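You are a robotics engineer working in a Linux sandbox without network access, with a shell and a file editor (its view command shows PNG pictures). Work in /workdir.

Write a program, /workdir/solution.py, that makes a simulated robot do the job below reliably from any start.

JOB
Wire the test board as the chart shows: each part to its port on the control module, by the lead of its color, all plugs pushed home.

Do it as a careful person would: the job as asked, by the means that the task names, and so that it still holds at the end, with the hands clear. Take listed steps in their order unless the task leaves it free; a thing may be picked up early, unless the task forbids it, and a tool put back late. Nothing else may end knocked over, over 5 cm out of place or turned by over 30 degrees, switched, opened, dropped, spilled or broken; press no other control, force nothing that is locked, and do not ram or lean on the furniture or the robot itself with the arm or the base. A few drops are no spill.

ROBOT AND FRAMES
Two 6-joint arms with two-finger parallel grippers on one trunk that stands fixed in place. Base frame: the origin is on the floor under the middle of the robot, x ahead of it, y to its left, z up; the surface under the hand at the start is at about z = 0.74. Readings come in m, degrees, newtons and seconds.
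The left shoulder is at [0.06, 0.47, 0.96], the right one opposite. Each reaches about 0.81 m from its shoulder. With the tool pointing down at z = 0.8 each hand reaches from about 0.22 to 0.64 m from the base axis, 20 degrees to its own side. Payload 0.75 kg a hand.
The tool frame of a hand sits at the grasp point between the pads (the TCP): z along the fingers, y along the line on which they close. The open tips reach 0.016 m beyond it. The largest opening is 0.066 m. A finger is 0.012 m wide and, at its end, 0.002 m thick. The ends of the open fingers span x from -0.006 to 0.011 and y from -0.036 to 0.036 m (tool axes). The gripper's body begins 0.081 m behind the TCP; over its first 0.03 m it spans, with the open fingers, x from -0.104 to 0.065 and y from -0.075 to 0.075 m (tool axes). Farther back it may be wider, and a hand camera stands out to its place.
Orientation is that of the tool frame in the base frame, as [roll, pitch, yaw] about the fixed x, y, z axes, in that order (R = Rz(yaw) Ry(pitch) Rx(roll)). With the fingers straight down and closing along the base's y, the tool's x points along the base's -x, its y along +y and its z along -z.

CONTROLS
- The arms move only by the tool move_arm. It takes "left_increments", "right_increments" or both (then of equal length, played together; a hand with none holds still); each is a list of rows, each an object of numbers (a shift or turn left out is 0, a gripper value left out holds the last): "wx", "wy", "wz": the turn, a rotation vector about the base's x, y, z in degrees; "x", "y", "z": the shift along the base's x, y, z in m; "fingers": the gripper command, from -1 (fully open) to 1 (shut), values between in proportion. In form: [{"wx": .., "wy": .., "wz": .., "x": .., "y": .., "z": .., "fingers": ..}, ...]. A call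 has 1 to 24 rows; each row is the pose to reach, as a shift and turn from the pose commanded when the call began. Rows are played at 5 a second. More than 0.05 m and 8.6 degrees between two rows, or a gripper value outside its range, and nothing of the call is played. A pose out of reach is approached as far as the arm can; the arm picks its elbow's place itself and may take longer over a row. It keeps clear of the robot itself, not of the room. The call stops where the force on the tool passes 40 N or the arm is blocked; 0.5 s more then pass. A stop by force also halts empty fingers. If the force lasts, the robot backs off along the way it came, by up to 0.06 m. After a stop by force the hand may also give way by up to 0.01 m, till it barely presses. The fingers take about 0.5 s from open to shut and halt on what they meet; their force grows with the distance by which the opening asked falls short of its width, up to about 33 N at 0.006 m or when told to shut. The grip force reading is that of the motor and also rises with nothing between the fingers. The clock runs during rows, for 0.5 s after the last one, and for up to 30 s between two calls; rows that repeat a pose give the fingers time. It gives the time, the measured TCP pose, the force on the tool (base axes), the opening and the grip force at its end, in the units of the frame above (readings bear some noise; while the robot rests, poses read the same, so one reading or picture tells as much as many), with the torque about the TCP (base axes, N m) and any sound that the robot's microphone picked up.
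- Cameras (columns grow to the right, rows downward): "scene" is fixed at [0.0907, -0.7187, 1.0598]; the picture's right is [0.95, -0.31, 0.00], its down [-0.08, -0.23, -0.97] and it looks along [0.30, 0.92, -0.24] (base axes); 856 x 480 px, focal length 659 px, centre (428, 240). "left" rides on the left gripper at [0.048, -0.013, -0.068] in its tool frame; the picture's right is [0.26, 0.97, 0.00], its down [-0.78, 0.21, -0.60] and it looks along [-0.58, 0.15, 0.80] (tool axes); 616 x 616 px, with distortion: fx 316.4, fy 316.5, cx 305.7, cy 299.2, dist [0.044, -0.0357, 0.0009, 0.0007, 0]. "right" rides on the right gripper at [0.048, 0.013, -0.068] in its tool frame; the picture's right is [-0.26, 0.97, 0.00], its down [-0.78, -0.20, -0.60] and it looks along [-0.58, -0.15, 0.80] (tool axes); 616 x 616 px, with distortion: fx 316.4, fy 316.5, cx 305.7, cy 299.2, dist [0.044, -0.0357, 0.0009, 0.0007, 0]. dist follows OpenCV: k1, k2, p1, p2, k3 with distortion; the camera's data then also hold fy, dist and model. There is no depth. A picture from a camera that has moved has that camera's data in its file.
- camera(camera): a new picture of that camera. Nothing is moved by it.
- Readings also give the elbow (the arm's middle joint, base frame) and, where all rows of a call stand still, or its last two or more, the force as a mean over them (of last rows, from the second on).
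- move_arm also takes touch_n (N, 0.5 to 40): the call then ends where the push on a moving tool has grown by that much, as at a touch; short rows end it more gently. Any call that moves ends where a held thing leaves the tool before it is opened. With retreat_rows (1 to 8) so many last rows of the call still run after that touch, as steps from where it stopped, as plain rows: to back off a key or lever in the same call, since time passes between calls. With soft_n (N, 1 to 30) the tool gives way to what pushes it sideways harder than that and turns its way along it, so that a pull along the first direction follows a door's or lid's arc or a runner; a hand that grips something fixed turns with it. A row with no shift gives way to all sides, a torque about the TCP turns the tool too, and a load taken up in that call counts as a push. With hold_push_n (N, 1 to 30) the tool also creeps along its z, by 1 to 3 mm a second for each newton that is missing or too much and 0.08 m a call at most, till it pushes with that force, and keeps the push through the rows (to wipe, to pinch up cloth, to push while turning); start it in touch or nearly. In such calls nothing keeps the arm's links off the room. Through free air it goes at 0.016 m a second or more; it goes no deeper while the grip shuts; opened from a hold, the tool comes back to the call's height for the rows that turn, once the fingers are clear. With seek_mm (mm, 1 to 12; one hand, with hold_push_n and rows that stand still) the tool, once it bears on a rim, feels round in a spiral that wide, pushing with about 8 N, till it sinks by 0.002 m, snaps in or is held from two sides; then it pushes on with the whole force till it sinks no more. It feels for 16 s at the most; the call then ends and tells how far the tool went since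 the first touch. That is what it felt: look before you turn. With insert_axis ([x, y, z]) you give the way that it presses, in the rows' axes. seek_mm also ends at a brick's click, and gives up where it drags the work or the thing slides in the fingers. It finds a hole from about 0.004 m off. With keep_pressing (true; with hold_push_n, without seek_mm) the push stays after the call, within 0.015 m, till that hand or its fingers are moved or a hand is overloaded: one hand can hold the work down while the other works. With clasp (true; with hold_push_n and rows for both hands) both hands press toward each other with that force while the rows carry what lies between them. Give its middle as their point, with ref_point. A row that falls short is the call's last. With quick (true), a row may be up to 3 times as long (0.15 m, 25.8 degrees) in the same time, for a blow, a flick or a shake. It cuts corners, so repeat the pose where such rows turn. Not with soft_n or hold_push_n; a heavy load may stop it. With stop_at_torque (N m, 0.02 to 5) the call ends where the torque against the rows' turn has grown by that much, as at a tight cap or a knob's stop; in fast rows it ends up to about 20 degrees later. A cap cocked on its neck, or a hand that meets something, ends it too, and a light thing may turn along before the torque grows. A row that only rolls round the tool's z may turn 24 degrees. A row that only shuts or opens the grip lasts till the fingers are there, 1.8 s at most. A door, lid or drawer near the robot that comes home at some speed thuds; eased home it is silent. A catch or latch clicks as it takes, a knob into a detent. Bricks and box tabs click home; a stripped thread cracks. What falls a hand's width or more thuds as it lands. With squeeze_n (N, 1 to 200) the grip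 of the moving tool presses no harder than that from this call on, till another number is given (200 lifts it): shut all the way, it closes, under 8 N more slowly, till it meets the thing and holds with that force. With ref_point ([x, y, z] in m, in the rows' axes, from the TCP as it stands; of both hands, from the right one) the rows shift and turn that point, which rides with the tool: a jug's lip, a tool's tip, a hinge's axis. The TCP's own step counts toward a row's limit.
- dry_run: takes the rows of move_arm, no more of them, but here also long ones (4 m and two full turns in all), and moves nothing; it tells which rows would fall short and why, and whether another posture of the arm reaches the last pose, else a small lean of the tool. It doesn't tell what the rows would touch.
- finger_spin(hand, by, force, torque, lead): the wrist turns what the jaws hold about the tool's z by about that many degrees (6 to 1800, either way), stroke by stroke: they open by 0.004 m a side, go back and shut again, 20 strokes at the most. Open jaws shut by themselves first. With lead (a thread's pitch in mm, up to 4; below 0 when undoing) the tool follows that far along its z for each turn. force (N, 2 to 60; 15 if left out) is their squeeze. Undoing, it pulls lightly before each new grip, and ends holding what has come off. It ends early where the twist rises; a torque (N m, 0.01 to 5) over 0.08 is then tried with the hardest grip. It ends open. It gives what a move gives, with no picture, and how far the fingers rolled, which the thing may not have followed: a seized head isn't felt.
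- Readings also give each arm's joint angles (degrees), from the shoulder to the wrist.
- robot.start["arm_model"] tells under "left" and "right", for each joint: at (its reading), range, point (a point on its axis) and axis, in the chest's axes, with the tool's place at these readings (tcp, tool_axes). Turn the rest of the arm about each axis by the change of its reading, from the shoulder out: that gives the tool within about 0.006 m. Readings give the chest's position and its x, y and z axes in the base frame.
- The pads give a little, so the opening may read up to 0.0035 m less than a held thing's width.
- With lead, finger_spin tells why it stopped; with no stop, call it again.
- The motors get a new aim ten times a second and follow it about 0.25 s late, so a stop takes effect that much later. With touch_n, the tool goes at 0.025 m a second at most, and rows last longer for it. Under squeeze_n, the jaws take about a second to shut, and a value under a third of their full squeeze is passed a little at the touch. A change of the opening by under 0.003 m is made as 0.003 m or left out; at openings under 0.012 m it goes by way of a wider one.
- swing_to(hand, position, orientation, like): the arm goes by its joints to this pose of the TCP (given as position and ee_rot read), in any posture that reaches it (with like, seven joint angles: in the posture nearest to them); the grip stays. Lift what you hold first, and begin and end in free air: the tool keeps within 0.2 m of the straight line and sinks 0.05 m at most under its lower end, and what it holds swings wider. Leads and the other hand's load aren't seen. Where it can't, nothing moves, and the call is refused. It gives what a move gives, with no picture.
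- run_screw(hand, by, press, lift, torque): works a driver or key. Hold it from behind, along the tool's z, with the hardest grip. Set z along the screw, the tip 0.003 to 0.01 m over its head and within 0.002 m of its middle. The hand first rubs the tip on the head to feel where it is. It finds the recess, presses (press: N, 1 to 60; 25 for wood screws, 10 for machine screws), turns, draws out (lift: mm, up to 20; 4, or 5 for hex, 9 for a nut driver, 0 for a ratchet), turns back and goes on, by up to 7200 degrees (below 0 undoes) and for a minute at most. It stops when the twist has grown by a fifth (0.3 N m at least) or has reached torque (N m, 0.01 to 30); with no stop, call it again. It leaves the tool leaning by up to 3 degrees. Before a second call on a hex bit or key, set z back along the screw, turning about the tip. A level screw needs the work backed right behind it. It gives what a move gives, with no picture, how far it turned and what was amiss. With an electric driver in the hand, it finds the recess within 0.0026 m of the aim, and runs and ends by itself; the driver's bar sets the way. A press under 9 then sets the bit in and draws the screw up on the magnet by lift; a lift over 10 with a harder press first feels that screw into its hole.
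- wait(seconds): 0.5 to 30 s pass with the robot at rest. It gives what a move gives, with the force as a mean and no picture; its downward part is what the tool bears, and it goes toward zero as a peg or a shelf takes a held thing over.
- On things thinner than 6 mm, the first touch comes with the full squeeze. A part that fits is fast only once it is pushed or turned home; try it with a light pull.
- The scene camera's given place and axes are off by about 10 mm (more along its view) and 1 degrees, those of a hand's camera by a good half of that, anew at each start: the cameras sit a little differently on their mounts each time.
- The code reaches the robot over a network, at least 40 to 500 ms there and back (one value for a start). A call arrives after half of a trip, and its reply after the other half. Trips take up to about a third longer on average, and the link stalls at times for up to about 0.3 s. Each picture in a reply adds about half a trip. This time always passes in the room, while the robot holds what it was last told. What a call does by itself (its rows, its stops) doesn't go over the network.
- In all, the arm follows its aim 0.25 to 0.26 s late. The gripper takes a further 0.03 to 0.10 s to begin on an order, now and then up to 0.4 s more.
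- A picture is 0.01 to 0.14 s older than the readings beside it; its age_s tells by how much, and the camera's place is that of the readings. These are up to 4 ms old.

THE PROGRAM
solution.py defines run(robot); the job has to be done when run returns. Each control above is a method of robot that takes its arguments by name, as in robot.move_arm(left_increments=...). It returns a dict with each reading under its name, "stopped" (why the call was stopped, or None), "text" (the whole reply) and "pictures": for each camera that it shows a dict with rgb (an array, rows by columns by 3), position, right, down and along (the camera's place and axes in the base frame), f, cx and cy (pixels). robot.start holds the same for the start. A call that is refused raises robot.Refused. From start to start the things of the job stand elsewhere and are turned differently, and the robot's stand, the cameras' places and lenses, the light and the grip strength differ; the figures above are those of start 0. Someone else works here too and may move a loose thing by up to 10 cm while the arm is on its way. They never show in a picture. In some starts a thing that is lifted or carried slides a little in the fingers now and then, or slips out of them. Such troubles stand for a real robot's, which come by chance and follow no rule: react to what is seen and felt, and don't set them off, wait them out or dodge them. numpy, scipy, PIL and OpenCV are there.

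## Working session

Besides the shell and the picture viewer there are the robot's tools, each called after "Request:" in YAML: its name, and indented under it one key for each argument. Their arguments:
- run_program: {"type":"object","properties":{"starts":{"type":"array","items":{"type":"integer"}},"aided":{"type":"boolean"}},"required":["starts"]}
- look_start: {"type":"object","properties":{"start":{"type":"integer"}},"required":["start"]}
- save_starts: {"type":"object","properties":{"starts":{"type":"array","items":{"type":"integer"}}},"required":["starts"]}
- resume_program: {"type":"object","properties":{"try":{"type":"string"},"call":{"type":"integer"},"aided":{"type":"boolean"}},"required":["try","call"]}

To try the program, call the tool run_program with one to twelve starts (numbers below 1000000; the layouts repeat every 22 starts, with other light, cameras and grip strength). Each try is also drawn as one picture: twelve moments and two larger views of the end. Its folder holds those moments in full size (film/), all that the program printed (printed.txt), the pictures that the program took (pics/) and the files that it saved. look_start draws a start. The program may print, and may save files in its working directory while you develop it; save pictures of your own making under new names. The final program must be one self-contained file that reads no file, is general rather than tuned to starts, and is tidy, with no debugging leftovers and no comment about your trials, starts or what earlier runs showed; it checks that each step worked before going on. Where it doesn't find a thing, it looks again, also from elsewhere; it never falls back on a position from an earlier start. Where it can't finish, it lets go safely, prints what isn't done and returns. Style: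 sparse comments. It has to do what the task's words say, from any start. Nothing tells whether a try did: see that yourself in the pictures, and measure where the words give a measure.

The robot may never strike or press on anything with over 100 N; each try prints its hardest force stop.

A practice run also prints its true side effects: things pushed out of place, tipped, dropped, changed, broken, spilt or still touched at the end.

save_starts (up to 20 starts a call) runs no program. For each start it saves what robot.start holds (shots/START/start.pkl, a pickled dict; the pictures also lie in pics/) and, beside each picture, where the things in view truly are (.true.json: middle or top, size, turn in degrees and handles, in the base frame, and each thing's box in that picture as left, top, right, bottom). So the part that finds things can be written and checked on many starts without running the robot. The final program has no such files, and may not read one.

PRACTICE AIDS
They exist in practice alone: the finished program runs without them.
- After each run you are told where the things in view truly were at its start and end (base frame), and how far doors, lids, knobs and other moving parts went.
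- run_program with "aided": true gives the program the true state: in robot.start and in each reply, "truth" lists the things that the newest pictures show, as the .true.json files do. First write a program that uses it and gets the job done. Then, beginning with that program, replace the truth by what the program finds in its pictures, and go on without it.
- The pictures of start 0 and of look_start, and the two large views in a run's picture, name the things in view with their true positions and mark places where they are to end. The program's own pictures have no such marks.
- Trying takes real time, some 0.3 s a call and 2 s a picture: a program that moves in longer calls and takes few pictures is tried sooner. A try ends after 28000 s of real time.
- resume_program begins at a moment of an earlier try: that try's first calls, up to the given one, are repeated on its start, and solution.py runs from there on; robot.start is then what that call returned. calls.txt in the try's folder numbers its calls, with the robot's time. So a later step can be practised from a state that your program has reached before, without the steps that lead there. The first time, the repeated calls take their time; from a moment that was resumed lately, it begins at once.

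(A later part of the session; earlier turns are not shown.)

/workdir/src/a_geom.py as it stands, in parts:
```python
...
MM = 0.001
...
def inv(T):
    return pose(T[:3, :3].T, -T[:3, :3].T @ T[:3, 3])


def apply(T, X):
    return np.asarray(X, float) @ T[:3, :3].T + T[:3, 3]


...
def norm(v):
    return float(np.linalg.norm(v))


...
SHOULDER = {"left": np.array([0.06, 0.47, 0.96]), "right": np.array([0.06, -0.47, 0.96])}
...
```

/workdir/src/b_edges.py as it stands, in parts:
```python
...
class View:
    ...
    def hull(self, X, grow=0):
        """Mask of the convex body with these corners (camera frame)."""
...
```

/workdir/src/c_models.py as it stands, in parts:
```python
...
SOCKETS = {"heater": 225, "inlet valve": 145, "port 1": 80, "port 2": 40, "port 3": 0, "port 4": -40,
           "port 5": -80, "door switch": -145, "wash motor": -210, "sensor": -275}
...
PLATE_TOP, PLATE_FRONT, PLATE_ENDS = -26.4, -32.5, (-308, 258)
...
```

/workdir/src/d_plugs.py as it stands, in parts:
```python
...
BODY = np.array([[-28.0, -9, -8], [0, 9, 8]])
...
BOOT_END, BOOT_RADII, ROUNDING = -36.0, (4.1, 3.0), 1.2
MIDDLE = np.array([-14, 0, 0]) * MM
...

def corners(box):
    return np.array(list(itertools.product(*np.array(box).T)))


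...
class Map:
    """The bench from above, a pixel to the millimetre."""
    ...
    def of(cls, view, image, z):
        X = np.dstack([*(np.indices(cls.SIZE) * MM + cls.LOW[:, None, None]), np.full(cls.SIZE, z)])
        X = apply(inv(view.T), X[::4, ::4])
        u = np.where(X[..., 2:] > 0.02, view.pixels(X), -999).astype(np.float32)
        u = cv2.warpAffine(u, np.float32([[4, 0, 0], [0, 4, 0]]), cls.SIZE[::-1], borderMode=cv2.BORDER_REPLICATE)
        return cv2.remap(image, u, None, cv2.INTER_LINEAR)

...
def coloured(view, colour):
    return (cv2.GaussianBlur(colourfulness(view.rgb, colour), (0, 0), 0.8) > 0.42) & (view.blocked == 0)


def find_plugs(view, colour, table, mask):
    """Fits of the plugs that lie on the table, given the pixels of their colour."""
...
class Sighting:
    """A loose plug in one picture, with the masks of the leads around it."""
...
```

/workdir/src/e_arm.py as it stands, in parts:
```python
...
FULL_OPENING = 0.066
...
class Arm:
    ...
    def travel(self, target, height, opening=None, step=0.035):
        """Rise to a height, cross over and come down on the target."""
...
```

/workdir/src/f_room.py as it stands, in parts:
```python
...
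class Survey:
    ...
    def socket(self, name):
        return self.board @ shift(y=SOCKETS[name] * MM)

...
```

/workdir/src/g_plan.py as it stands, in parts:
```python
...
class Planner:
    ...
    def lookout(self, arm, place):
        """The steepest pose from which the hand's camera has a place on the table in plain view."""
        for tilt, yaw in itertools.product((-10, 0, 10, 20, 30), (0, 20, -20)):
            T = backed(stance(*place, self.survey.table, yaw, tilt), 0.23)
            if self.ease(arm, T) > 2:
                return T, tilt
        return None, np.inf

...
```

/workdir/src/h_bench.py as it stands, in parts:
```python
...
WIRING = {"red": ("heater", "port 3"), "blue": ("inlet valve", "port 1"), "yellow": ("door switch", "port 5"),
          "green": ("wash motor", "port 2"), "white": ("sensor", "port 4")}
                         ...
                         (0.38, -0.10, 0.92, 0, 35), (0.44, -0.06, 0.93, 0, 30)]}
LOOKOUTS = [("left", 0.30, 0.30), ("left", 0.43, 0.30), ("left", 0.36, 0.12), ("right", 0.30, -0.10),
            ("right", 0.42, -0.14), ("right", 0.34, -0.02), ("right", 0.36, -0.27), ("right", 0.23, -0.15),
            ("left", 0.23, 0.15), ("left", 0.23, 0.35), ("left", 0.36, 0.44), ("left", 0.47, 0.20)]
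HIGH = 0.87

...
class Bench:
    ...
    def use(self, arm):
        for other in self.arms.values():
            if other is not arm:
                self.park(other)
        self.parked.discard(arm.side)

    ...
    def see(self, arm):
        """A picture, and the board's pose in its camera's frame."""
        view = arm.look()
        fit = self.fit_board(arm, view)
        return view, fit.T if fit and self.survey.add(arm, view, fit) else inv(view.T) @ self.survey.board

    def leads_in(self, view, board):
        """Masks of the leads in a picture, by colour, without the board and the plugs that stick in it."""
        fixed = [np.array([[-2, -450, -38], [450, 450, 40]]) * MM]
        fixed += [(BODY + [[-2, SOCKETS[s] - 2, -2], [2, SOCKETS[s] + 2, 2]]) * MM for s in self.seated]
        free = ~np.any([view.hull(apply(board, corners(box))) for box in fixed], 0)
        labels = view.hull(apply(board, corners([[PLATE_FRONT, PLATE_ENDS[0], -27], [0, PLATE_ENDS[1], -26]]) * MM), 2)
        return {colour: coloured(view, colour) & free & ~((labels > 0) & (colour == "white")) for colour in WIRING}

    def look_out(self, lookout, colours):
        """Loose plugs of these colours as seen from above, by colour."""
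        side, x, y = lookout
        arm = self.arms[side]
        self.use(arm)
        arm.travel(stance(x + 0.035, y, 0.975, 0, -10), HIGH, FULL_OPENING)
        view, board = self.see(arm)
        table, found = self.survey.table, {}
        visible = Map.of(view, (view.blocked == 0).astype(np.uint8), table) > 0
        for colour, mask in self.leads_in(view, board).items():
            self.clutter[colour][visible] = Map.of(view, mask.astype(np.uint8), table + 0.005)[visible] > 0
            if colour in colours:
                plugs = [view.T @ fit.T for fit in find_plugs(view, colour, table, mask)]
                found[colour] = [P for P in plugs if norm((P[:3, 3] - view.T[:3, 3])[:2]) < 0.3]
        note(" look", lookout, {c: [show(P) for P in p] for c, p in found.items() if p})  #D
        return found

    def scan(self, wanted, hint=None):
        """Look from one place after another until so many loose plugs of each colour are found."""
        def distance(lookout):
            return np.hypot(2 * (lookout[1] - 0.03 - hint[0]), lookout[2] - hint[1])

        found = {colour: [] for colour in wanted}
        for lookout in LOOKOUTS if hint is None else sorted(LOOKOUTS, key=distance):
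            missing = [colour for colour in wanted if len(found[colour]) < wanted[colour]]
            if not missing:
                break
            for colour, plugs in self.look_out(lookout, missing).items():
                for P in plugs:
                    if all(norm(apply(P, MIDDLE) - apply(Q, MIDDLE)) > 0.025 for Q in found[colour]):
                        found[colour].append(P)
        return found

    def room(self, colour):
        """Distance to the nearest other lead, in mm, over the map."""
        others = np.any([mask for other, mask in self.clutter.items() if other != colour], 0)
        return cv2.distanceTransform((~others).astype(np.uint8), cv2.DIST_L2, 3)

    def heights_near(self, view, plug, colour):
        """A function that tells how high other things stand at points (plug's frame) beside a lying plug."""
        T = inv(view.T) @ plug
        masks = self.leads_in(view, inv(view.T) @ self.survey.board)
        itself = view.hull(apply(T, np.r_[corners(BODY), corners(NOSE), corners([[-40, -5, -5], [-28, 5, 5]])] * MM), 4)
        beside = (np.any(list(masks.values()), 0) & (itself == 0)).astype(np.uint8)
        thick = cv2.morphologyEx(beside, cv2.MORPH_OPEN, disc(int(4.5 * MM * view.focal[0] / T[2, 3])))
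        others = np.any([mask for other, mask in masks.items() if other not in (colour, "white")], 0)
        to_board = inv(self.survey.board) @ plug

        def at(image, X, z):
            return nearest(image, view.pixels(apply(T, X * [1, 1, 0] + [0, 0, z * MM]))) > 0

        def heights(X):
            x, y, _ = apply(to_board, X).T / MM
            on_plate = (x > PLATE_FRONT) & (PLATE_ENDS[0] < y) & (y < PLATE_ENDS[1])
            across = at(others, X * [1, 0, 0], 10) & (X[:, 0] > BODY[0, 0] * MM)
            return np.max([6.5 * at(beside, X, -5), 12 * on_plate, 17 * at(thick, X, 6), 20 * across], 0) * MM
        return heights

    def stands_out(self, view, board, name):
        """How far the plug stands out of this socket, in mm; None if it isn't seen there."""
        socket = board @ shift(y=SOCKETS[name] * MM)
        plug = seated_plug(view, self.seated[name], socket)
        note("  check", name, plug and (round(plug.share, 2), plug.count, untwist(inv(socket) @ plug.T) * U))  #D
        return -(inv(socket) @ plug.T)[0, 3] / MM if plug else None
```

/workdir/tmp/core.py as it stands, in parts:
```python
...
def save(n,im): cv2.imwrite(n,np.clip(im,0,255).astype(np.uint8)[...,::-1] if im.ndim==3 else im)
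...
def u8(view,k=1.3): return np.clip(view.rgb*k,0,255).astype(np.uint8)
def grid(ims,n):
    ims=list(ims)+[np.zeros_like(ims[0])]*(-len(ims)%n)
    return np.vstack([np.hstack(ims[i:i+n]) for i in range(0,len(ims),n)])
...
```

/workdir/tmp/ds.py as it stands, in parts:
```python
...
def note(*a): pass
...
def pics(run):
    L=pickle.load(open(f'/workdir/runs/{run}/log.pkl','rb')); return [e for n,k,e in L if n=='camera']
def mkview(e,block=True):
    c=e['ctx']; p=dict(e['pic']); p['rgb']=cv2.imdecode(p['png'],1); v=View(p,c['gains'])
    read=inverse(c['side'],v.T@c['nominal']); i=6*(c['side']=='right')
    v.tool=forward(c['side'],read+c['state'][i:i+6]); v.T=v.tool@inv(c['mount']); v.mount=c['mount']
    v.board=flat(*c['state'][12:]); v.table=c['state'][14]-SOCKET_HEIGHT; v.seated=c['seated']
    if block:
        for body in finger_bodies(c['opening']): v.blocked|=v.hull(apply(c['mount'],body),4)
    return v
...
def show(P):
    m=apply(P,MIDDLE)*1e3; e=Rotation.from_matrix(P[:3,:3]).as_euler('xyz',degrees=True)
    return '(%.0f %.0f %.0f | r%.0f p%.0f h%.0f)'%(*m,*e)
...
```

```bash
cd /workdir && cat src/i_errand.py
```

```text
# ---------------------------------------------------------------- one plug on its way to its socket

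PLUG_WIDTHS, SIDE_WIDTHS = (0.0158, 0.0185), (0.0135, 0.0158)
AROUND_PLUG, CLOSE_AROUND = 0.030, 0.0245
FINGER_PLACES = {(back, opening, lift): 0.6 * (back is not None) + 0.7 * (opening < AROUND_PLUG) + lift ** 2 / 20
                 for back in (None, 10.5, 21.5) for opening in (AROUND_PLUG, CLOSE_AROUND) for lift in (0, 4.5, 9)}
NOSE_TIP = np.array([NOSE[1, 0] * MM, 0, 0])
DOWN = np.array([0, 0, -1.0])


class Errand:
    """`held` is the plug's pose in the tool's frame, while it is in the fingers."""

    def __init__(self, bench, colour, name):
        self.bench, self.survey, self.planner = bench, bench.survey, bench.planner
        self.colour, self.name = colour, name
        self.arm = self.held = None
        self.failed_grasps, self.failed_places, self.rolls = [], [], 0

    @property
    def plug(self):
        return self.arm.tool @ self.held

    @property
    def pad(self):
        return apply(inv(self.held), PAD)

    # ------------------------------------------------------------ taking up

    def level(self, plug):
        """A lying plug's pose without its roll."""
        middle = apply(plug, MIDDLE)
        middle[2] = max(middle[2], self.survey.table + 0.004)
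        pitch = np.clip(-np.arcsin(plug[2, 0]), -15 * DEG, 15 * DEG)
        return flat(*middle, heading(plug)) @ turn("y", pitch * (abs(pitch) > 5 * DEG)) @ pose(p=-MIDDLE)

    def refit(self, view, plug, radius):
        images = plug_images(view, self.colour)
        fit = plug_near(view, images, slopes(view, images), apply(plug, MIDDLE), self.survey.table,
                        heading(plug) + np.arange(-18, 19, 6) * DEG, radius)
        note("  refit", round(fit.share, 2), is_plug(fit), show(view.T @ fit.T), gap(view.T @ fit.T, plug)[3:] / MM)  #D
        return view.T @ fit.T if is_plug(fit) else None

    def finger_place(self, view, plug, tilt, roll):
        """Where along the plug, how wide open and how high the fingers meet nothing else."""
        heights = self.bench.heights_near(view, plug, self.colour)

        def cost(place):
            back, opening, lift = place
            X = apply(grasp(tilt, roll, back, lift), finger_sweep(opening))
            crowded = 0.12 * np.sum(heights(X) > X[:, 2] + 0.008)
            return (FINGER_PLACES[place] + crowded + 2.5 * self.failed_places.count(place)
                    + 99 * (roll != 0 and opening < AROUND_PLUG))
        note("  place", [(p, round(cost(p), 1)) for p in [(None, AROUND_PLUG, 0), min(FINGER_PLACES, key=cost)]])  #D
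        return min(FINGER_PLACES, key=cost)

    def take_up(self, plug, tilt, roll):
        arm = self.arm
        self.bench.use(arm)
        arm.travel(shift(z=0.045) @ self.level(plug) @ grasp(tilt, roll), 0.85, AROUND_PLUG + 0.0002 * abs(roll))
        view = arm.look()
        plug = self.refit(view, plug, 0.012)
        if plug is None:
            raise Failed("the plug was not where it had been seen")
        back, opening, lift = place = self.finger_place(view, self.level(plug), tilt, roll)
        grip = grasp(tilt, roll, back, lift)
        arm.slide(shift(z=0.018) @ self.level(plug) @ grip, 0.012, opening=opening if opening < AROUND_PLUG else None)
        closer = self.refit(arm.look(), plug, 0.005)
        self.failed_places.append(place)
        self.shut_at(self.level(plug if closer is None else closer) @ grip)
        self.failed_places.pop()
        self.held = inv(grasp(tilt, 0, back, lift))

    def shut_at(self, target):
        for _ in range(2):
            self.arm.slide(target, 0.008)
            miss = gap(self.arm.tool, target)[3:]
            note("   miss", miss / MM, self.arm.reply[self.arm.side + "_ft_force"])  #D
            if miss[2] > 0.007:
                raise Failed("the fingers did not get down to the plug")
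            if norm(miss) < 0.003:
                break
        self.arm.grip(0)
        note("  grip", self.arm.opening)  #D
        if not SIDE_WIDTHS[0] < self.arm.opening < PLUG_WIDTHS[1]:
            raise Failed("the fingers did not close on the plug alone")

    def check_grip(self):
        if self.arm.opening < SIDE_WIDTHS[0]:
            self.held = None
            raise Failed("the plug slipped out")

    def look_at_held(self):
        view = self.arm.look()
        fit = held_plug(view, self.colour, self.arm.mount @ self.held, self.pad)
        note("  in hand", fit and (round(fit.share, 2), [fit.share_of(k) for k in range(3)], untwist(inv(self.held) @ inv(self.arm.mount) @ fit.T) * U))  #D
        if fit is None:
            raise Failed("the plug was not made out in the fingers")
        self.held = inv(self.arm.mount) @ fit.T
        return view

    def lift(self):
        self.arm.slide(shift(z=0.04) @ self.arm.tool, 0.015)
        self.check_grip()
        self.look_at_held()

    # ------------------------------------------------------------ laying down

    def carry(self, plug):
        self.arm.travel(plug @ inv(self.held), self.survey.table + 0.085, step=0.022)
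        self.check_grip()

    def spot(self, turns, worth=lambda spot: 0):
        def total(spot):
            return 3 * min(self.planner.ease_above(self.arm, spot @ inv(self.held)) - 3, 0) + worth(spot)

        anchors = [apply(self.survey.socket(s), [BOOT_END * MM, 0, 0]) for s in WIRING[self.colour] if s in self.bench.seated]
        spot = self.planner.spot(self.plug, anchors[0] if anchors else None, self.bench.room(self.colour), turns, total)
        if spot is None:
            raise Failed("there was no place to lay the plug down")
        note("  spot", show(spot), round(total(spot), 1))  #D
        return spot

    def let_go(self, opening=0.027):
        self.arm.relax()
        self.arm.grip(max(opening, self.arm.opening))
        self.arm.slide(shift(z=0.05) @ self.arm.tool, 0.02)
        self.held = None

    def lay_down(self, spot):
        self.carry(shift(z=0.012) @ spot)
        self.arm.slide(spot @ inv(self.held), 0.008)
        self.let_go()

    def roll_over(self):
        """Tip a plug that lies on its side past its edge and let it down."""
        way = (-1) ** self.rolls * (1 if np.sin(heading(self.plug)) < 0 else -1)
        self.rolls += 1

        def tipped(spot, angle):
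            return shift(z=0.002 + 0.016 * angle / 60) @ spot @ about(MIDDLE, turn("x", way * angle * DEG))

        spot = self.spot((-20, 0, 20), lambda spot: 2 * min(
            min(self.planner.ease(self.arm, tipped(spot, angle) @ inv(self.held)) for angle in (30, 60)) - 3, 0))
        self.carry(shift(z=0.02) @ tipped(spot, 0))
        self.arm.slide(tipped(spot, 60) @ inv(self.held), 0.01)
        self.let_go(0.04)

    def hand_over(self):
        """Lay the plug where the hand that serves its socket gets at it."""
        ways = self.planner.ways_in(self.name)
        taker = max(ways, key=ways.get)[0]
        tilts = sorted(tilt for each, tilt in ways if each is taker)

        def ease(spot, tilt):
            return min(0, min(self.planner.ease_above(taker, spot @ about(MIDDLE, turn("z", a * DEG)) @ grasp(tilt))
                              for a in (-25, 25)) - 6)

        def worth(spot):
            return 2 * max(ease(spot, 0), ease(spot, 20)) + max(-5, ease(spot, tilts[0]))

        self.lay_down(self.spot((-20, 0, 20), worth))

    def retilt(self):
        """Press the plug on the table and swing the hand about its pads to the tilt that the socket needs."""
        ways = self.planner.ways_in(self.name)
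        wanted = max((way for way in ways if way[0] is self.arm), key=ways.get)[1]
        now = np.arctan2(self.held[2, 0], self.held[2, 2] * -1) / DEG
        change = wanted - now + 3 * np.sign(wanted - now)
        grips = [about(self.pad, turn("y", -a * DEG)) @ inv(self.held)
                 for a in np.linspace(0, change, int(abs(change) / 3) + 2)]
        spot = self.spot(-heading(self.plug) / DEG * np.array([0, 0.25, 0.5, 0.75, 1]),
                         lambda spot: 3 * min(self.planner.ease_above(self.arm, spot @ grips[-1]) - 3, 0))
        note("  retilt", round(now), wanted)  #D
        self.carry(shift(z=0.012) @ spot)
        poses = [shift(z=z * MM) @ spot @ grips[0] for z in (6, 1, -1)] + [shift(z=-MM) @ spot @ grip for grip in grips]
        self.arm.press(poses, np.outer([0, 0, 4] + [9] * len(grips), DOWN))
        note("   pressed", gap(self.arm.tool, poses[-1]) * U, self.arm.reply[self.arm.side + "_ft_force"])  #D
        self.arm.relax()
        self.held = inv(grips[-1])
        self.lift()

    # ------------------------------------------------------------ plugging in

    def well_held(self):
        x, _, z = self.pad / MM
        note("  pad", self.pad / MM)  #D
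        return -24.5 < x < -8.5 and -5 < z < 6

    def well_tilted(self):
        ease = self.planner.ease(self.arm, self.survey.socket(self.name) @ inv(self.held))
        note("  ease", round(ease, 1))  #D
        return ease > min(1.0, max(self.planner.ways_in(self.name).values()) - 1)

    def at_socket(self, socket, depth, y=0.0, z=0.0):
        """The plug with its nose so many millimetres into the socket and off its middle."""
        skew = self.planner.skew(self.arm, socket, self.held)
        return socket @ shift(depth * MM, y * MM, z * MM) @ skew @ pose(p=-NOSE_TIP)

    def locate(self, socket):
        """The plug in the fingers and its socket, both from one picture."""
        view = self.look_at_held()
        outline = np.r_[corners(BODY), corners(NOSE), corners([[-50, -4, -4], [-28, 4, 4]])] * MM
        view.blocked |= view.hull(apply(self.arm.mount @ self.held, outline), 3)
        fit = self.bench.fit_board(self.arm, view)
        if fit and socket is None:
            self.survey.add(self.arm, view, fit)
        if fit and (socket is None or fit.count > 100 or fit.share_of(list(SOCKETS).index(self.name))[0] >= 10):
            socket = view.T @ fit.T @ shift(y=SOCKETS[self.name] * MM)
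        elif socket is None:
            socket = self.survey.socket(self.name)
        note("  board", fit and (fit.count, round(fit.share, 2), fit.share_of(list(SOCKETS).index(self.name))), "plug", untwist(inv(socket) @ self.plug) * U)  #D
        return socket

    def depth(self, socket):
        return apply(inv(socket) @ self.plug, NOSE_TIP)[0] / MM

    def press(self, socket, places, forces):
        stopped = self.arm.press([self.at_socket(socket, *place) @ inv(self.held) for place in places],
                                 np.outer(np.broadcast_to(forces, len(places)), socket[:3, 0]))
        note("   press", np.max(forces), apply(inv(socket) @ self.plug, NOSE_TIP) / MM, untwist(inv(socket) @ self.plug)[:3] / DEG, self.arm.reply[self.arm.side + "_ft_force"], round(self.arm.read[1] / DEG, 1))  #D
        return stopped

    def stir(self, socket, depth, radius, force, steps=12):
        """Push along the socket while the nose goes round a small circle."""
        angles = np.linspace(0, 2 * np.pi, steps + 1)
        places = [(depth, radius * np.cos(a), radius * np.sin(a)) for a in angles] + [(depth,)]
        return self.press(socket, places, np.minimum(force, 6 + 4 * np.arange(len(places))))

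    def enter(self, socket):
        """Feel the nose into the slot."""
        self.press(socket, [(-2,), (-1,), (0,), (1,), (2,), (2,), (2,)], [0, 0, 0, 0, 1, 3, 5])
        for radius in (1.3, 2.4, 3.4):
            if self.depth(socket) < 4:
                self.stir(socket, 2.5, radius, 6)
            if self.depth(socket) > 1.8:
                self.stir(socket, self.depth(socket) + 2.5, 0.8, 11, 6)
            if self.arm.snapped or self.depth(socket) > 4.8:
                return True
        return False

    def push_home(self, socket):
        for force in (16, 22, 28, 28):
            if self.arm.snapped:
                break
            self.stir(socket, min(10.5, self.depth(socket) + 3), 0.6, force, 6)
        return self.arm.snapped

    def insert(self):
        """Tells whether the held plug snapped home."""
        self.carry(self.at_socket(self.survey.socket(self.name), -26))
        socket = None
        for depth in (-17, -10, -4):
            socket = self.locate(socket)
            if depth == -17 and not (self.well_held() and self.well_tilted()):
                return False
            self.arm.slide(self.at_socket(socket, depth) @ inv(self.held), 0.004)
        self.arm.snapped = False
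        if self.enter(socket) and self.push_home(socket):
            return True
        self.arm.relax()
        self.arm.slide(pose(p=-(self.depth(socket) + 18) * MM * socket[:3, 0]) @ self.arm.tool, 0.005)
        self.check_grip()
        self.look_at_held()
        return False

    # ------------------------------------------------------------ the steps in their order

    def choose(self, plug):
        """The best arm, tilt and roll for a plug, unlike those that have failed."""
        options = self.planner.grasps(self.level(plug), self.name)
        if not options:
            raise Failed("the plug lies out of reach")
        return max(options, key=lambda option: options[option] - sum(
            12 * np.exp(-abs(tilt - option[1]) / 15) for arm, tilt in self.failed_grasps if arm is option[0]))

    def bring(self):
        """Take the held plug into its socket, or to where it can be taken up better. Tells whether it is home."""
        if self.arm.opening < PLUG_WIDTHS[0]:
            self.roll_over()
            return False
        self.lift()
        if any(arm is self.arm for arm, _ in self.planner.ways_in(self.name)):
            for _ in range(4):
                if self.well_held() and not self.well_tilted():
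                    self.retilt()
                if not self.well_held():
                    break
                if self.well_tilted() and self.insert():
                    self.let_go()
                    return True
        self.hand_over()
        return False

    def step(self, plug):
        """One go at a loose plug. Tells whether it is home."""
        self.arm, tilt, roll = self.choose(plug)
        note(" take", self.colour, show(plug), self.arm.side, tilt, roll, "for", self.name)  #D
        try:
            self.take_up(plug, tilt, roll)
            return self.bring()
        except Failed:
            self.failed_grasps.append((self.arm, tilt))
            try:
                if self.held is not None:
                    self.lay_down(shift(z=0.006) @ self.spot((0,)))
                else:
                    self.let_go()
            except Failed:
                self.let_go()
            raise
```

```bash
cd /workdir && ls runs/015_start0 runs/015_start0/film | head -40; cat tmp/ds.py; cat tmp/h4.py; cat tmp/tr.py; cat tmp/logv.py; cat tmp/topv.py
```

```text
runs/015_start0:
calls.txt
film
film.png
log.pkl
pics
printed.txt
solution.py
states.pkl
trace.txt

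runs/015_start0/film:
00_0s.png
01_50s.png
02_100s.png
03_167s.png
04_269s.png
05_420s.png
06_584s.png
07_763s.png
08_948s.png
09_1172s.png
10_1453s.png
11_1740s.png
exec(open('/workdir/tmp/core.py').read())
import re
U=np.array([57.3,57.3,57.3,1e3,1e3,1e3])
def note(*a): pass
class FakeArm: pass
def pics(run):
    L=pickle.load(open(f'/workdir/runs/{run}/log.pkl','rb')); return [e for n,k,e in L if n=='camera']
def mkview(e,block=True):
    c=e['ctx']; p=dict(e['pic']); p['rgb']=cv2.imdecode(p['png'],1); v=View(p,c['gains'])
    read=inverse(c['side'],v.T@c['nominal']); i=6*(c['side']=='right')
    v.tool=forward(c['side'],read+c['state'][i:i+6]); v.T=v.tool@inv(c['mount']); v.mount=c['mount']
    v.board=flat(*c['state'][12:]); v.table=c['state'][14]-SOCKET_HEIGHT; v.seated=c['seated']
    if block:
        for body in finger_bodies(c['opening']): v.blocked|=v.hull(apply(c['mount'],body),4)
    return v
def events(run):
    """(pic index, line, colour, take line)"""
    out=[]; pic=None; take=None
    for l in open(f'/workdir/runs/{run}/trace.txt'):
        m=re.match(r'\s+\[call (\d+) pic (\d+)',l)
        if m: pic=int(m[2]); continue
        if l.startswith(' take'): take=l.strip()
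        out.append((pic,l.strip(),take))
    return out
def parse(s):
    m=re.search(r'\((-?\d+) (-?\d+) (-?\d+) \| r(-?\d+) p(-?\d+) h(-?\d+)\)',s); a=np.array(m.groups(),float)
    return pose(Rotation.from_euler('xyz',a[3:],degrees=True).as_matrix(),a[:3]*MM)@pose(p=-MIDDLE)
def show(P):
    m=apply(P,MIDDLE)*1e3; e=Rotation.from_matrix(P[:3,:3]).as_euler('xyz',degrees=True)
    return '(%.0f %.0f %.0f | r%.0f p%.0f h%.0f)'%(*m,*e)
def tile(view,fit,T=None,size=150,sc=2.4,text='',img=None):
    c=view.pixels(apply(fit.T if T is None else T,MIDDLE)); x0,y0=np.clip(c-size/2,0,616-size).astype(int)
    im=cv2.resize((u8(view) if img is None else img)[y0:y0+size,x0:x0+size],None,fx=sc,fy=sc,interpolation=cv2.INTER_CUBIC)
    if fit is not None:
        u=project_edges(view,fit.edges,fit.T)[0]
        for q,g in zip(u,fit.good): cv2.circle(im,tuple(np.round((q-[x0,y0]+.5)*sc-.5).astype(int)),1,(0,255,0) if g else (255,0,255),-1)
    cv2.putText(im,text,(3,16),0,.5,(255,255,255),1); return im
exec(open('/workdir/tmp/ds.py').read())
import sys
ims=[]
class B: pass
def sight(e,col,plug,radius):
    v=mkview(e); b=B(); b.seated=v.seated; masks=Bench.leads_in(b,v,inv(v.T)@v.board); images=plug_images(v,col)
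    f=plug_near(v,images,slopes(v,images),apply(plug,MIDDLE),v.table,heading(plug)+np.arange(-18,19,6)*DEG,radius)
    return Sighting(v,f,masks,col)
for run in sys.argv[1:]:
    P=pics(run); plug=None; first=False
    for i,l,take in events(run):
        if l.startswith('take'): plug=parse(l); li=i; first=True; tilt=int(take.split(')')[1].split()[1])
        if not l.startswith('refit') or not first: continue
        first=False; col=take.split()[1]
        S=[sight(P[li],col,plug,.006),sight(P[i],col,plug,.012)]
        W=S[-1].plug; W=lying(apply(W,MIDDLE),heading(W),0,-np.arcsin(W[2,0]))
        c={(b,o,h):crowding(S,apply(W,needed_space(grasp(tilt,b,h),o))) for b in (None,10.5,21.5) for o in (.03,.0245) for h in (0,4.5,9)}
        k=min(c,key=c.get); c0=c[None,.03,0]
        if c0>0:
            print(run[4:],li,i,col,tilt,c0,k,c[k])
            ims+=[tile(S[0].view,None,S[0].T,size=110,sc=1.6,text=f'{run[9:]}/{i} {c0} {c[k]}'),tile(S[1].view,None,S[1].T,size=220,sc=.8)]
save('tmp/v.png',grid(ims[:64],8))
import sys,re,glob
# usage: tr.py run from_call to_call
f=glob.glob(f'/workdir/runs/{sys.argv[1]}/trace.txt')[0]; a,b=int(sys.argv[2]),int(sys.argv[3]); n=0; pic=''
for l in open(f):
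    l=l.rstrip(); m=re.match(r'\s+\[call (\d+)( pic (\d+) (\w))?',l)
    if m: n=int(m[1])
    if m and m[2]: pic=f'{n}/p{m[3]}{m[4]}'; continue
    if a<=n<=b:
        l=re.sub(r'array\(|\)\)$|\s+(?=[,\]])','',l); l=re.sub(r'\s+',' ',l); l=l.replace('the force on the tool passed its limit','LIMIT').replace(' tool went since the first touch',' went').replace('; the commanded pose','|')
        l=re.sub(r'\(the readings.*','',l); l=re.sub(r'\|[^|]*(measured|lies|is now).*','',l) if 'call' in l else l
        if l.endswith('[]'): continue
        print(pic,l[:170]); pic=''
import sys,pickle,cv2,numpy as np
# usage: logv.py run n cols scale idx...
run=sys.argv[1]; cols=int(sys.argv[2]); sc=float(sys.argv[3]); idx=[int(a) for a in sys.argv[4:]]
import glob
L=pickle.load(open(glob.glob(f'/workdir/runs/{run}*/log.pkl')[0],'rb'))
P=[e['pic'] for n,k,e in L if n=='camera']
ims=[]
for i in idx:
    im=cv2.imdecode(P[i]['png'],1)[...,::-1].copy()
    if im.shape[:2]!=(616,616): im=cv2.resize(im,(616,345)); im=np.vstack([im,np.zeros((271,616,3),np.uint8)])
    im=cv2.resize(im,None,fx=sc,fy=sc,interpolation=cv2.INTER_AREA); cv2.putText(im,str(i),(5,20),0,.7,(0,0,255),2); ims.append(im)
ims+= [np.zeros_like(ims[0])]*(-len(ims)%cols)
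cv2.imwrite('/workdir/tmp/v.png',np.vstack([np.hstack(ims[i:i+cols]) for i in range(0,len(ims),cols)]))
# topv.py run cols idx... : pictures mapped onto the table (x up, y left)
exec(open('/workdir/tmp/ds.py').read())
import sys
P=pics(sys.argv[1]); ims=[]
for i in map(int,sys.argv[3:]):
    v=mkview(P[i]); im=Map.of(v,u8(v,1.1),v.table+0.012).copy()
    for x in np.arange(-.35,.01,.05):
        for y in np.arange(-.3,.31,.05):
            c=Map.cell(apply(v.board,[x,y,0])); cv2.circle(im,(int(c[1]),int(c[0])),2 if abs(y)>.01 else 3,(255,0,255),-1)
    c=Map.cell(v.board[:3,3]); im=np.ascontiguousarray(im[max(0,c[0]-370):c[0]+30,max(0,c[1]-360):c[1]+360][::-1,::-1]); im=cv2.resize(im,(720,400))
    cv2.putText(im,str(i),(5,20),0,.7,(255,0,0),2); ims.append(im)
save('tmp/v.png',grid(ims,int(sys.argv[2])))
```

View /workdir/start0/pics/000_scene.png

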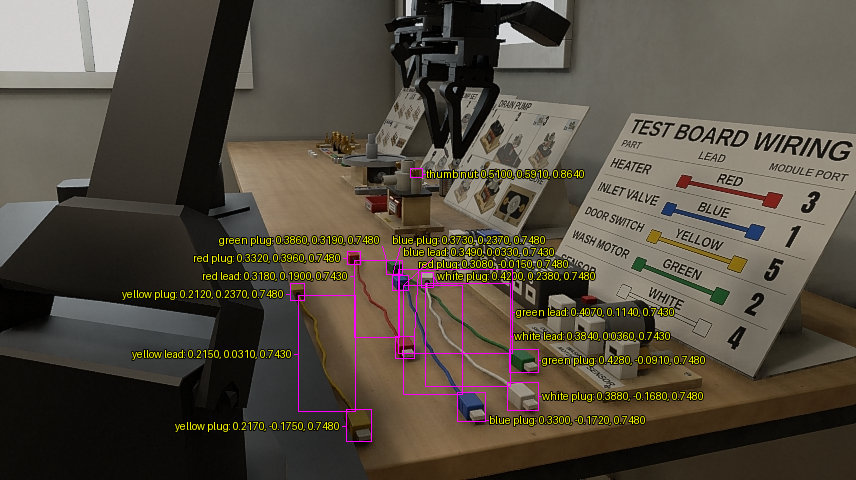

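```bash
cd /workdir && nproc && free -g | head -2 && python3 tmp/tr.py 015_start0 0 70 | head -60 && python3 tmp/logv.py 015_start0 3 0.7 6 7 8 9 10 11
```

```text
2
               total        used        free      shared  buff/cache   available
Mem:               3           0           3           0           0           3
 mount left 0.85 [ 0.3 -0. 0.1 5.1 0.6 -1.]
7/p2l dead band left [0.04, 0.79, 0.35, 0.18, 0.22, 0.17] [0.06, 0.07, 0.16, 0.05, 0.14, 0.09]
 mount right 1.0 [ 0.2 0.2 -0.4 -0.3 3.9 2.4]
23/p5r dead band right [0.04, 0.81, 0.51, 0.14, 0.3, 0.16] [0.04, 0.06, 0.11, 0.03, 0.14, 0.13]
 board [489.2 122.5 774.5 0.2] [ 0.4 0.6 -0.1 -1. 2.6 -4. 0.3 -0.7 1.1 3.1 -1.3 3.]
35/p6l  look ('left', 0.3, 0.3) {'red': ['(319 392 743 | r0 p-0 h87)'], 'blue': ['(361 232 743 | r-1 p-0 h90)'], 'green': ['(374 315 743 | r-1 p-1 h96)'], 'white': ['(406 234 74
37/p7l  look ('left', 0.43, 0.3) {'red': ['(319 391 744 | r0 p-1 h87)'], 'green': ['(374 315 748 | r92 p-8 h98)'], 'white': ['(407 233 744 | r0 p0 h71)']}
39/p8l  look ('left', 0.36, 0.12) {'blue': ['(361 235 744 | r0 p1 h90)'], 'green': ['(375 317 743 | r-1 p-0 h95)', '(418 -84 743 | r2 p1 h-84)'], 'white': ['(407 235 744 | r0 p0
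42/p9r  look ('right', 0.3, -0.1) {'red': ['(296 -7 744 | r0 p0 h-93)'], 'blue': ['(320 -166 744 | r0 p-1 h-90)'], 'yellow': ['(205 -170 746 | r-0 p-0 h-89)'], 'white': ['(377 -
44/p10r  look ('right', 0.42, -0.14) {}
46/p11r  look ('right', 0.34, -0.02) {'yellow': ['(208 -171 744 | r-0 p-1 h-88)']}
48/p12r  look ('right', 0.36, -0.27) {}
50/p13r  look ('right', 0.23, -0.15) {'yellow': ['(210 -169 744 | r-1 p-0 h-89)']}
53/p14l  look ('left', 0.23, 0.15) {'yellow': ['(203 236 742 | r1 p-1 h91)']}
  checkpoint 53
56/p15r  look ('right', 0.42, -0.14) {'green': ['(421 -80 743 | r-0 p0 h-84)']}
  take green (421 -80 743 | r-0 p0 h-84) right 10 0 for wash motor
58/p16r  refit 0.99 True (424 -81 742 | r-0 p0 h-84) [ 2.8 -0.6 -1.2]
  place [((None, 0.03, 0), np.float64(0.0)), ((None, 0.03, 0), np.float64(0.0))]
60/p17r  refit 0.92 True (425 -81 742 | r-1 p0 h-84) [ 0.3 -0.1 0.2]
  miss [ 0.9 -2. 0.6] [2.7, 1.1, 2.4]
  grip 0.0167
64/p18r  in hand (0.84, [(64, 81), (21, 21), (12, 14)], [-0.2, 0.2, 0., -2.2, 0., 1.]
  pad [-13.3 -0. -0.6]
  ease 8.0
  pad [-13.3 -0. -0.6]
  ease 8.0
66/p19r  in hand (0.78, [(65, 81), (21, 21), (4, 14)], [-0., 0.7, -0.3, -0.2, 0.1, -0.]
  board (100, 0.81, (18, 28)) plug [ 0.7 1.2 -0.4 -36.5 -0.2 2.1]
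  pad [-13.1 -0.1 -0.7]
  ease 8.0
68/p20r  in hand (0.88, [(69, 81), (21, 21), (12, 14)], [-0.1, 0., -0.1, 0.1, -0., -0.1]
  board (126, 0.86, (24, 28)) plug [ -0.7 0.1 -0.3 -27.4 -0.4 1.2]
70/p21r  in hand (0.6, [(38, 81), (21, 21), (11, 15)], [-0.1, -2.7, 0.1, -0.3, 0.1, 2.]
  board (140, 0.95, (17, 17)) plug [ 0.4 -2.7 0.4 -20. 1.7 1.9]
  press 5 [2.2 1. 1.4] [-0.3 -0.2 0.2] [-8.4, -3.6, 0.2] 62.2
  press 6 [3.3 0.9 1.6] [-0. -0.4 0.2] [0.9, 5.7, -6.8] 62.1
  press 11 [4.9 1. 1.2] [-0.3 -0.3 0.2] [-4.9, 6.0, -3.3] 62.6
```

View /workdir/tmp/v.png

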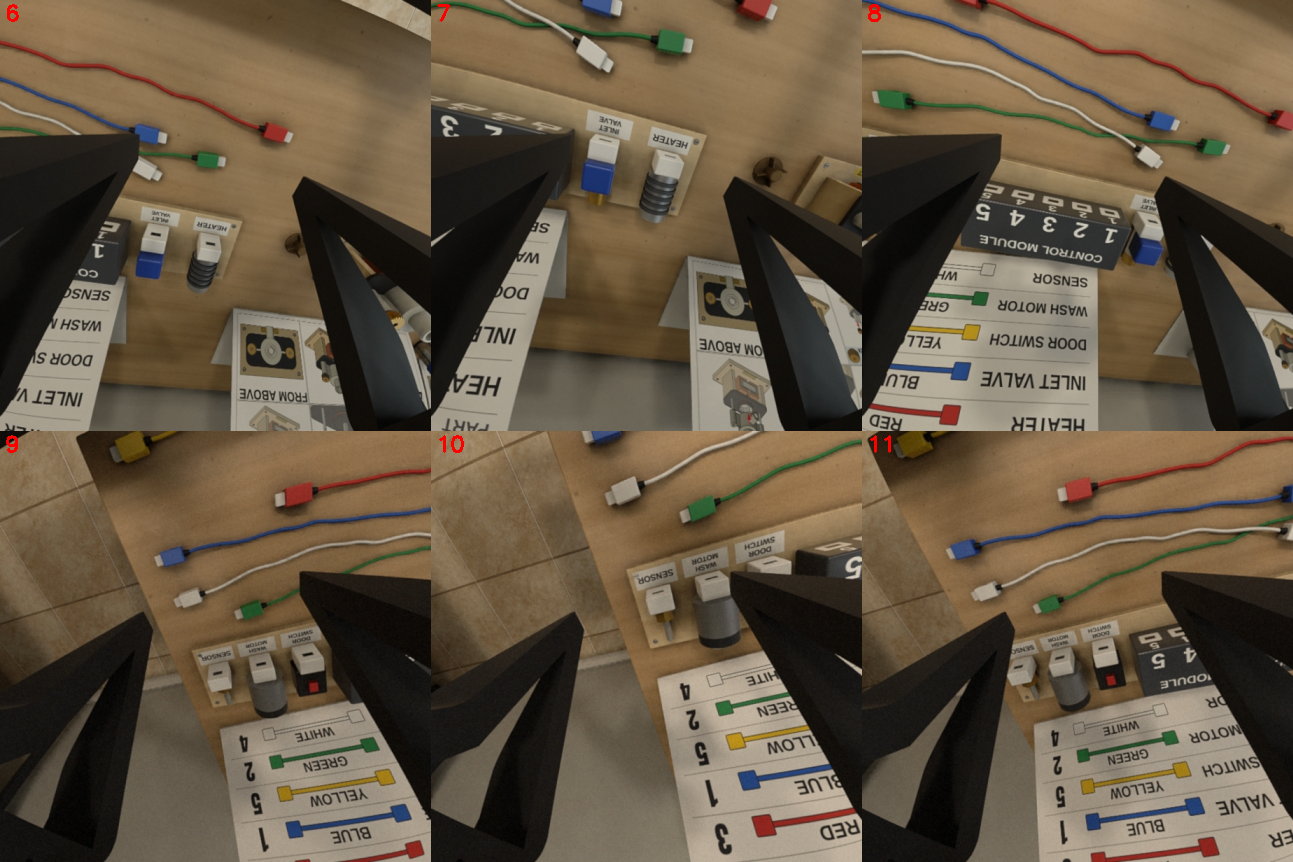

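```bash
cd /workdir && grep -h "  check " runs/015_start*/trace.txt | sed 's/array//; s/  */ /g' | cut -c1-110; grep -h -i "pop" runs/015_start13/trace.txt | cut -c1-250; cat tmp/core.py
```

```text
 check wash motor (0.86, 88, ([-0.5, -1. , 0.3, 0.3, 0.2, -0.2]))
 check port 2 (0.94, 96, ([ 0.2, 0.3, -0.2, 0.3, -0. , -0.2]))
 check sensor (0.84, 86, ([-0.1, 2. , -0.1, 0.1, 0.1, -0.1]))
 check port 4 (0.92, 95, ([-0.2, -1.1, 0. , -0.3, -0. , -0.2]))
 check inlet valve (0.64, 65, ([ 0. , 0.4, 0.6, -0.7, -0.2, -0.3]))
 check port 1 (0.92, 93, ([-0.2, 1. , 0.1, 0.3, 0. , -0. ]))
 check heater (0.87, 90, ([ 0.1, 0.5, -0. , 0.5, -0. , -0.3]))
 check port 3 (0.95, 97, ([-0.4, -1.4, -1. , -0.3, 0.3, -0.2]))
 check port 5 (0.98, 100, ([ 0.4, -0.6, 0.1, 0.4, 0.2, -0.2]))
 check wash motor (0.98, 100, ([-0.5, -0.8, 0.9, 0.2, 0.2, -0.5]))
 check port 2 (0.99, 101, ([ 0.4, -1.2, 0.2, -0. , 0. , -0.4]))
 check inlet valve (0.77, 79, ([ 0.3, 1.2, 1.6, -0.5, 0.4, -0.4]))
 check port 1 (0.9, 92, ([-0.4, 2. , -0.3, -0. , 0.3, -0.2]))
 check sensor (0.76, 78, ([ 0. , 1.4, 0.4, 0.4, 0.3, -0.3]))
 check port 4 (0.83, 84, ([ 0.3, -0.8, -0.1, -0.6, 0.3, -0. ]))
 check door switch (0.86, 88, ([-0.4, 1.2, 0.1, -0.3, 0.2, -0.4]))
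 check port 5 (0.85, 87, ([ 0.3, -0.1, 0.2, -0.5, -0.3, -0.3]))
 check heater (1.0, 102, ([ 0.2, -0.7, 0.1, 0.5, -0.1, -0.3]))
 check port 3 (0.89, 90, ([ 0.4, -1.2, -0.1, 0.4, 0. , -0.2]))
 check inlet valve (0.59, 60, ([-0. , 0.2, 0.9, -0.3, 0.5, -0.1]))
 check port 1 (0.81, 83, ([ 0.1, -0.2, 0.4, -0.7, -0.1, -0.3]))
 check wash motor (0.72, 73, ([-0.5, -0.5, 0.8, -0.4, 0.1, -0.3]))
 check port 2 (0.96, 98, ([ 0.2, -1.2, 0.9, -1.2, -0. , -0.2]))
 check heater (1.0, 102, ([ 0.3, 0.5, -0.1, 0.8, 0.1, -0.2]))
 check port 3 (0.9, 91, ([-0.1, -0.9, -0.2, 0.2, -0. , -0.2]))
 check sensor (0.68, 69, ([-0.1, 1.1, -0.8, 0.4, 0.1, -0.2]))
 check port 4 (0.98, 99, ([-0.2, -0.8, -2.9, -1. , 0.3, 0.1]))
 check door switch (0.94, 95, ([-0.5, 1.5, -0.9, 0.7, 0.1, -0.6]))
 check port 5 (0.89, 90, ([ 0.1, -0.1, 3.1, 0.1, -0.3, -0.2]))
      [call 354] heard: pop
import glob as _g
for _f in sorted(_g.glob('/workdir/src/[a-y]_*.py')): exec(compile(open(_f).read(),_f,'exec'))
import pickle,json,time
np.set_printoptions(suppress=True,precision=2,linewidth=200)
def load(i): return pickle.load(open(f'/workdir/shots/{i}/start.pkl','rb'))
def save(n,im): cv2.imwrite(n,np.clip(im,0,255).astype(np.uint8)[...,::-1] if im.ndim==3 else im)
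def rd(s,c): return pose(Rotation.from_euler('xyz',s[c+'_ee_rot'],degrees=True).as_matrix(),s[c+'_position'])
def draw(im,view,f):
    u=project_edges(view,f.edges,f.T)[0]
    for q,g in zip(u,f.good): cv2.circle(im,tuple(np.round(q).astype(int)),1,(0,255,0) if g else (255,0,255),-1)
def u8(view,k=1.3): return np.clip(view.rgb*k,0,255).astype(np.uint8)
def grid(ims,n):
    ims=list(ims)+[np.zeros_like(ims[0])]*(-len(ims)%n)
    return np.vstack([np.hstack(ims[i:i+n]) for i in range(0,len(ims),n)])
class Replay:
    def __init__(s,st): s.start=load(st); s.pic=None
    def camera(s,camera): return {'pictures':{camera:s.pic}}
def views008(st,idx=None):
    L=pickle.load(open(f'/workdir/runs/008_start{st}/log.pkl','rb')); R=Replay(st); x,M,G=pickle.load(open('/workdir/tmp/keep.pkl','rb'))[st]
    arms=[Arm(R,'left'),Arm(R,'right')]; S=Survey(arms); S.state=x.copy(); S.cov*=.01; S.cov[12:,12:]*=1e-4
    for k,a in enumerate(arms): a.mount=M[k]; a.offsets=x[6*k:6*k+6]
    for i in (idx or range(25)):
        c,p,m,truth,slack=L[i]; a=arms[c=='right']; a.take(m); R.pic=p; a.gains=G[c]; v=a.look(); f=S.fit_board(a,v)
        if f: S.add(a,v,f)
        yield i,a,v,S,truth
```

```bash
cd /workdir && python3 - <<'EOF'
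import re
s=open('src/h_bench.py').read()
a=s.index('LOOKOUTS = ['); b=s.index('HIGH = 0.87')
s=s[:a]+'''LOOKOUTS = [(-0.17, 0.20), (-0.17, -0.20), (-0.25, -0.24), (-0.25, 0.16), (-0.11, 0.24), (-0.11, -0.2), (-0.11, 0.02),
            (-0.25, -0.04), (-0.22, 0.34), (-0.11, 0.38)]
TABLE_TOP = np.array([[-300, -330, -38], [0, 520, -38]]) * MM
'''+s[b:]
a=s.index('    def leads_in'); b=s.index('    def room(')
s=s[:a]+'''    def leads_in(self, view, board):
        """Masks of the leads in a picture, by colour, without the board and the plugs that stick in it."""
        fixed = [np.array([[-2, -450, -38], [450, 450, 40]]) * MM]
        fixed += [(BODY + [[-2, SOCKETS[s] - 2, -2], [2, SOCKETS[s] + 2, 2]]) * MM for s in self.seated]
        free = ~np.any([view.hull(apply(board, corners(box))) for box in fixed], 0)
        labels = view.hull(apply(board, corners([[PLATE_FRONT, PLATE_ENDS[0], -27], [0, PLATE_ENDS[1], -26]]) * MM), 2)
        wood = view.hull(apply(board, corners(TABLE_TOP))) > labels
        return {colour: coloured(view, colour) & free & (wood | (colour != "white")) for colour in WIRING}

    def look_at(self, place, colours, hands):
        """Sightings of the loose plugs of these colours around a place, by colour."""
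        def cost(arm):
            return (lookouts[arm][1] + 12 * (arm.side in self.parked) + 12 * (arm not in hands)
                    + 80 * abs(place[1] - SHOULDER[arm.side][1]))

        lookouts = {arm: self.planner.lookout(arm, place) for arm in self.arms.values()}
        arm = min(lookouts, key=cost)
        if lookouts[arm][0] is None:
            return {}
        self.use(arm)
        arm.travel(lookouts[arm][0], HIGH, FULL_OPENING)
        view, board = self.see(arm)
        table, masks = self.survey.table, self.leads_in(view, board)
        visible = Map.of(view, (view.blocked == 0).astype(np.uint8), table) > 0
        for colour, mask in masks.items():
            self.clutter[colour][visible] = Map.of(view, mask.astype(np.uint8), table + 0.005)[visible] > 0
        found = {colour: [Sighting(view, fit, masks, colour) for fit in find_plugs(view, colour, table, masks[colour])
                          if norm((apply(view.T @ fit.T, MIDDLE) - view.T[:3, 3])[:2]) < 0.25] for colour in colours}
        note(" look", arm.side, (np.array(place) / MM).round(), lookouts[arm][1], {c: [show(s.plug) for s in p] for c, p in found.items() if p})  #D
        return found

    def scan(self, wanted, hint=None, hands=()):
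        """Look at one place after another until so many loose plugs of each colour are found."""
        places = [apply(self.survey.board, [x, y, 0])[:2] for x, y in LOOKOUTS]
        if hint is not None:
            places = [hint] + sorted(places, key=lambda place: norm((place - hint) * [1.5, 1]))
        found = {colour: [] for colour in wanted}
        for place in places:
            missing = [colour for colour in wanted if len(found[colour]) < wanted[colour]]
            if not missing:
                break
            for colour, sightings in self.look_at(place, missing, hands).items():
                for new in sightings:
                    if all(norm((new.middle - old.middle)[:2]) > 0.025 for old in found[colour]):
                        found[colour].append(new)
        return found

'''+s[b:]
a=s.index('    def heights_near'); b=s.index('    def stands_out')
s=s[:a]+'''    def anchor(self, colour):
        """Where a lead's cable leaves the plug that is home; None if neither is."""
        ends = [apply(self.survey.socket(name), [BOOT_END * MM, 0, 0]) for name in WIRING[colour] if name in self.seated]
        return ends[0] if ends else None

'''+s[b:]
open('src/h_bench.py','w').write(s)
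EOF
sed -n 1,15p src/h_bench.py; tail -15 src/h_bench.py
```

```text
# ---------------------------------------------------------------- looking over the bench

WIRING = {"red": ("heater", "port 3"), "blue": ("inlet valve", "port 1"), "yellow": ("door switch", "port 5"),
          "green": ("wash motor", "port 2"), "white": ("sensor", "port 4")}
PARKED = {"left": stance(0.33, 0.45, 1.0, 0, 0), "right": stance(0.33, -0.42, 1.0, 0, 0)}
BOARD_VIEWS = {"left": [(0.42, 0.14, 0.90, 0, 45), (0.40, 0.05, 0.87, 45, 10), (0.38, 0.28, 0.88, -40, 20),
                        (0.38, 0.22, 0.92, 0, 35), (0.44, 0.10, 0.93, 0, 30)],
               "right": [(0.42, -0.02, 0.90, 0, 45), (0.38, -0.10, 0.87, -40, 15), (0.36, -0.05, 0.87, 60, 30),
                         (0.38, -0.10, 0.92, 0, 35), (0.44, -0.06, 0.93, 0, 30)]}
LOOKOUTS = [(-0.17, 0.20), (-0.17, -0.20), (-0.25, -0.24), (-0.25, 0.16), (-0.11, 0.24), (-0.11, -0.2), (-0.11, 0.02),
            (-0.25, -0.04), (-0.22, 0.34), (-0.11, 0.38)]
TABLE_TOP = np.array([[-300, -330, -38], [0, 520, -38]]) * MM
HIGH = 0.87

        """Distance to the nearest other lead, in mm, over the map."""
        others = np.any([mask for other, mask in self.clutter.items() if other != colour], 0)
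        return cv2.distanceTransform((~others).astype(np.uint8), cv2.DIST_L2, 3)

    def anchor(self, colour):
        """Where a lead's cable leaves the plug that is home; None if neither is."""
        ends = [apply(self.survey.socket(name), [BOOT_END * MM, 0, 0]) for name in WIRING[colour] if name in self.seated]
        return ends[0] if ends else None

    def stands_out(self, view, board, name):
        """How far the plug stands out of this socket, in mm; None if it isn't seen there."""
        socket = board @ shift(y=SOCKETS[name] * MM)
        plug = seated_plug(view, self.seated[name], socket)
        note("  check", name, plug and (round(plug.share, 2), plug.count, untwist(inv(socket) @ plug.T) * U))  #D
        return -(inv(socket) @ plug.T)[0, 3] / MM if plug else None
```

```bash
cd /workdir && python3 - <<'EOF'
s=open('src/d_plugs.py').read()
s=s.replace('''def corners(box):
    return np.array(list(itertools.product(*np.array(box).T)))
''','''def corners(box, steps=2):
    return np.array(list(itertools.product(*np.linspace(*np.array(box), steps).T)))
''')
open('src/d_plugs.py','w').write(s)
s=open('src/h_bench.py').read()
a=s.index('        fixed = [np.array([[-2, -450'); b=s.index('        return {colour: coloured(view, colour) & free')
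s=s[:a]+'''        def region(box):
            return view.hull(apply(board, corners(box, 14) * MM)) > 0

        seated = [BODY + [[-2, SOCKETS[name] - 2, -2], [2, SOCKETS[name] + 2, 2]] for name in self.seated]
        free = ~np.any([region(box) for box in [BOARD_SPACE] + seated], 0)
        wood = region(TABLE_SPACE) & ~region(LABEL_SPACE)
'''+s[b:]
s=s.replace('''TABLE_TOP = np.array([[-300, -330, -38], [0, 520, -38]]) * MM
''','''BOARD_SPACE = [[-2, -450, -38], [450, 450, 40]]
LABEL_SPACE = [[PLATE_FRONT, PLATE_ENDS[0], -27], [0, PLATE_ENDS[1], -26]]
TABLE_SPACE = [[-300, -330, -38], [0, 520, -38]]
''')
open('src/h_bench.py','w').write(s)
EOF
cat > tmp/m1.py <<'EOF'
exec(open('/workdir/tmp/ds.py').read())
class B: pass
ims=[]
for run,idx in (('015_start0',(6,9,13,14)),('015_start8',(6,9,30,60)),('015_start13',(6,9,40,80))):
    P=pics(run)
    for i in idx:
        v=mkview(P[i]); b=B(); b.seated=v.seated; board=inv(v.T)@v.board
        im=u8(v,1.0).copy()
        for box,c in ((BOARD_SPACE,(255,0,0)),(LABEL_SPACE,(0,255,0)),(TABLE_SPACE,(0,0,255))):
            m=v.hull(apply(board,corners(box,14)*MM)); cv2.drawContours(im,cv2.findContours(m,0,1)[0],-1,c,2)
        m=Bench.leads_in(b,v,board)['white']; im[m]=(255,0,255)
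        ims.append(cv2.resize(im,None,fx=.55,fy=.55,interpolation=cv2.INTER_AREA))
save('tmp/v.png',grid(ims,4))
EOF
python3 tmp/m1.py
```

```text
(no output)
```

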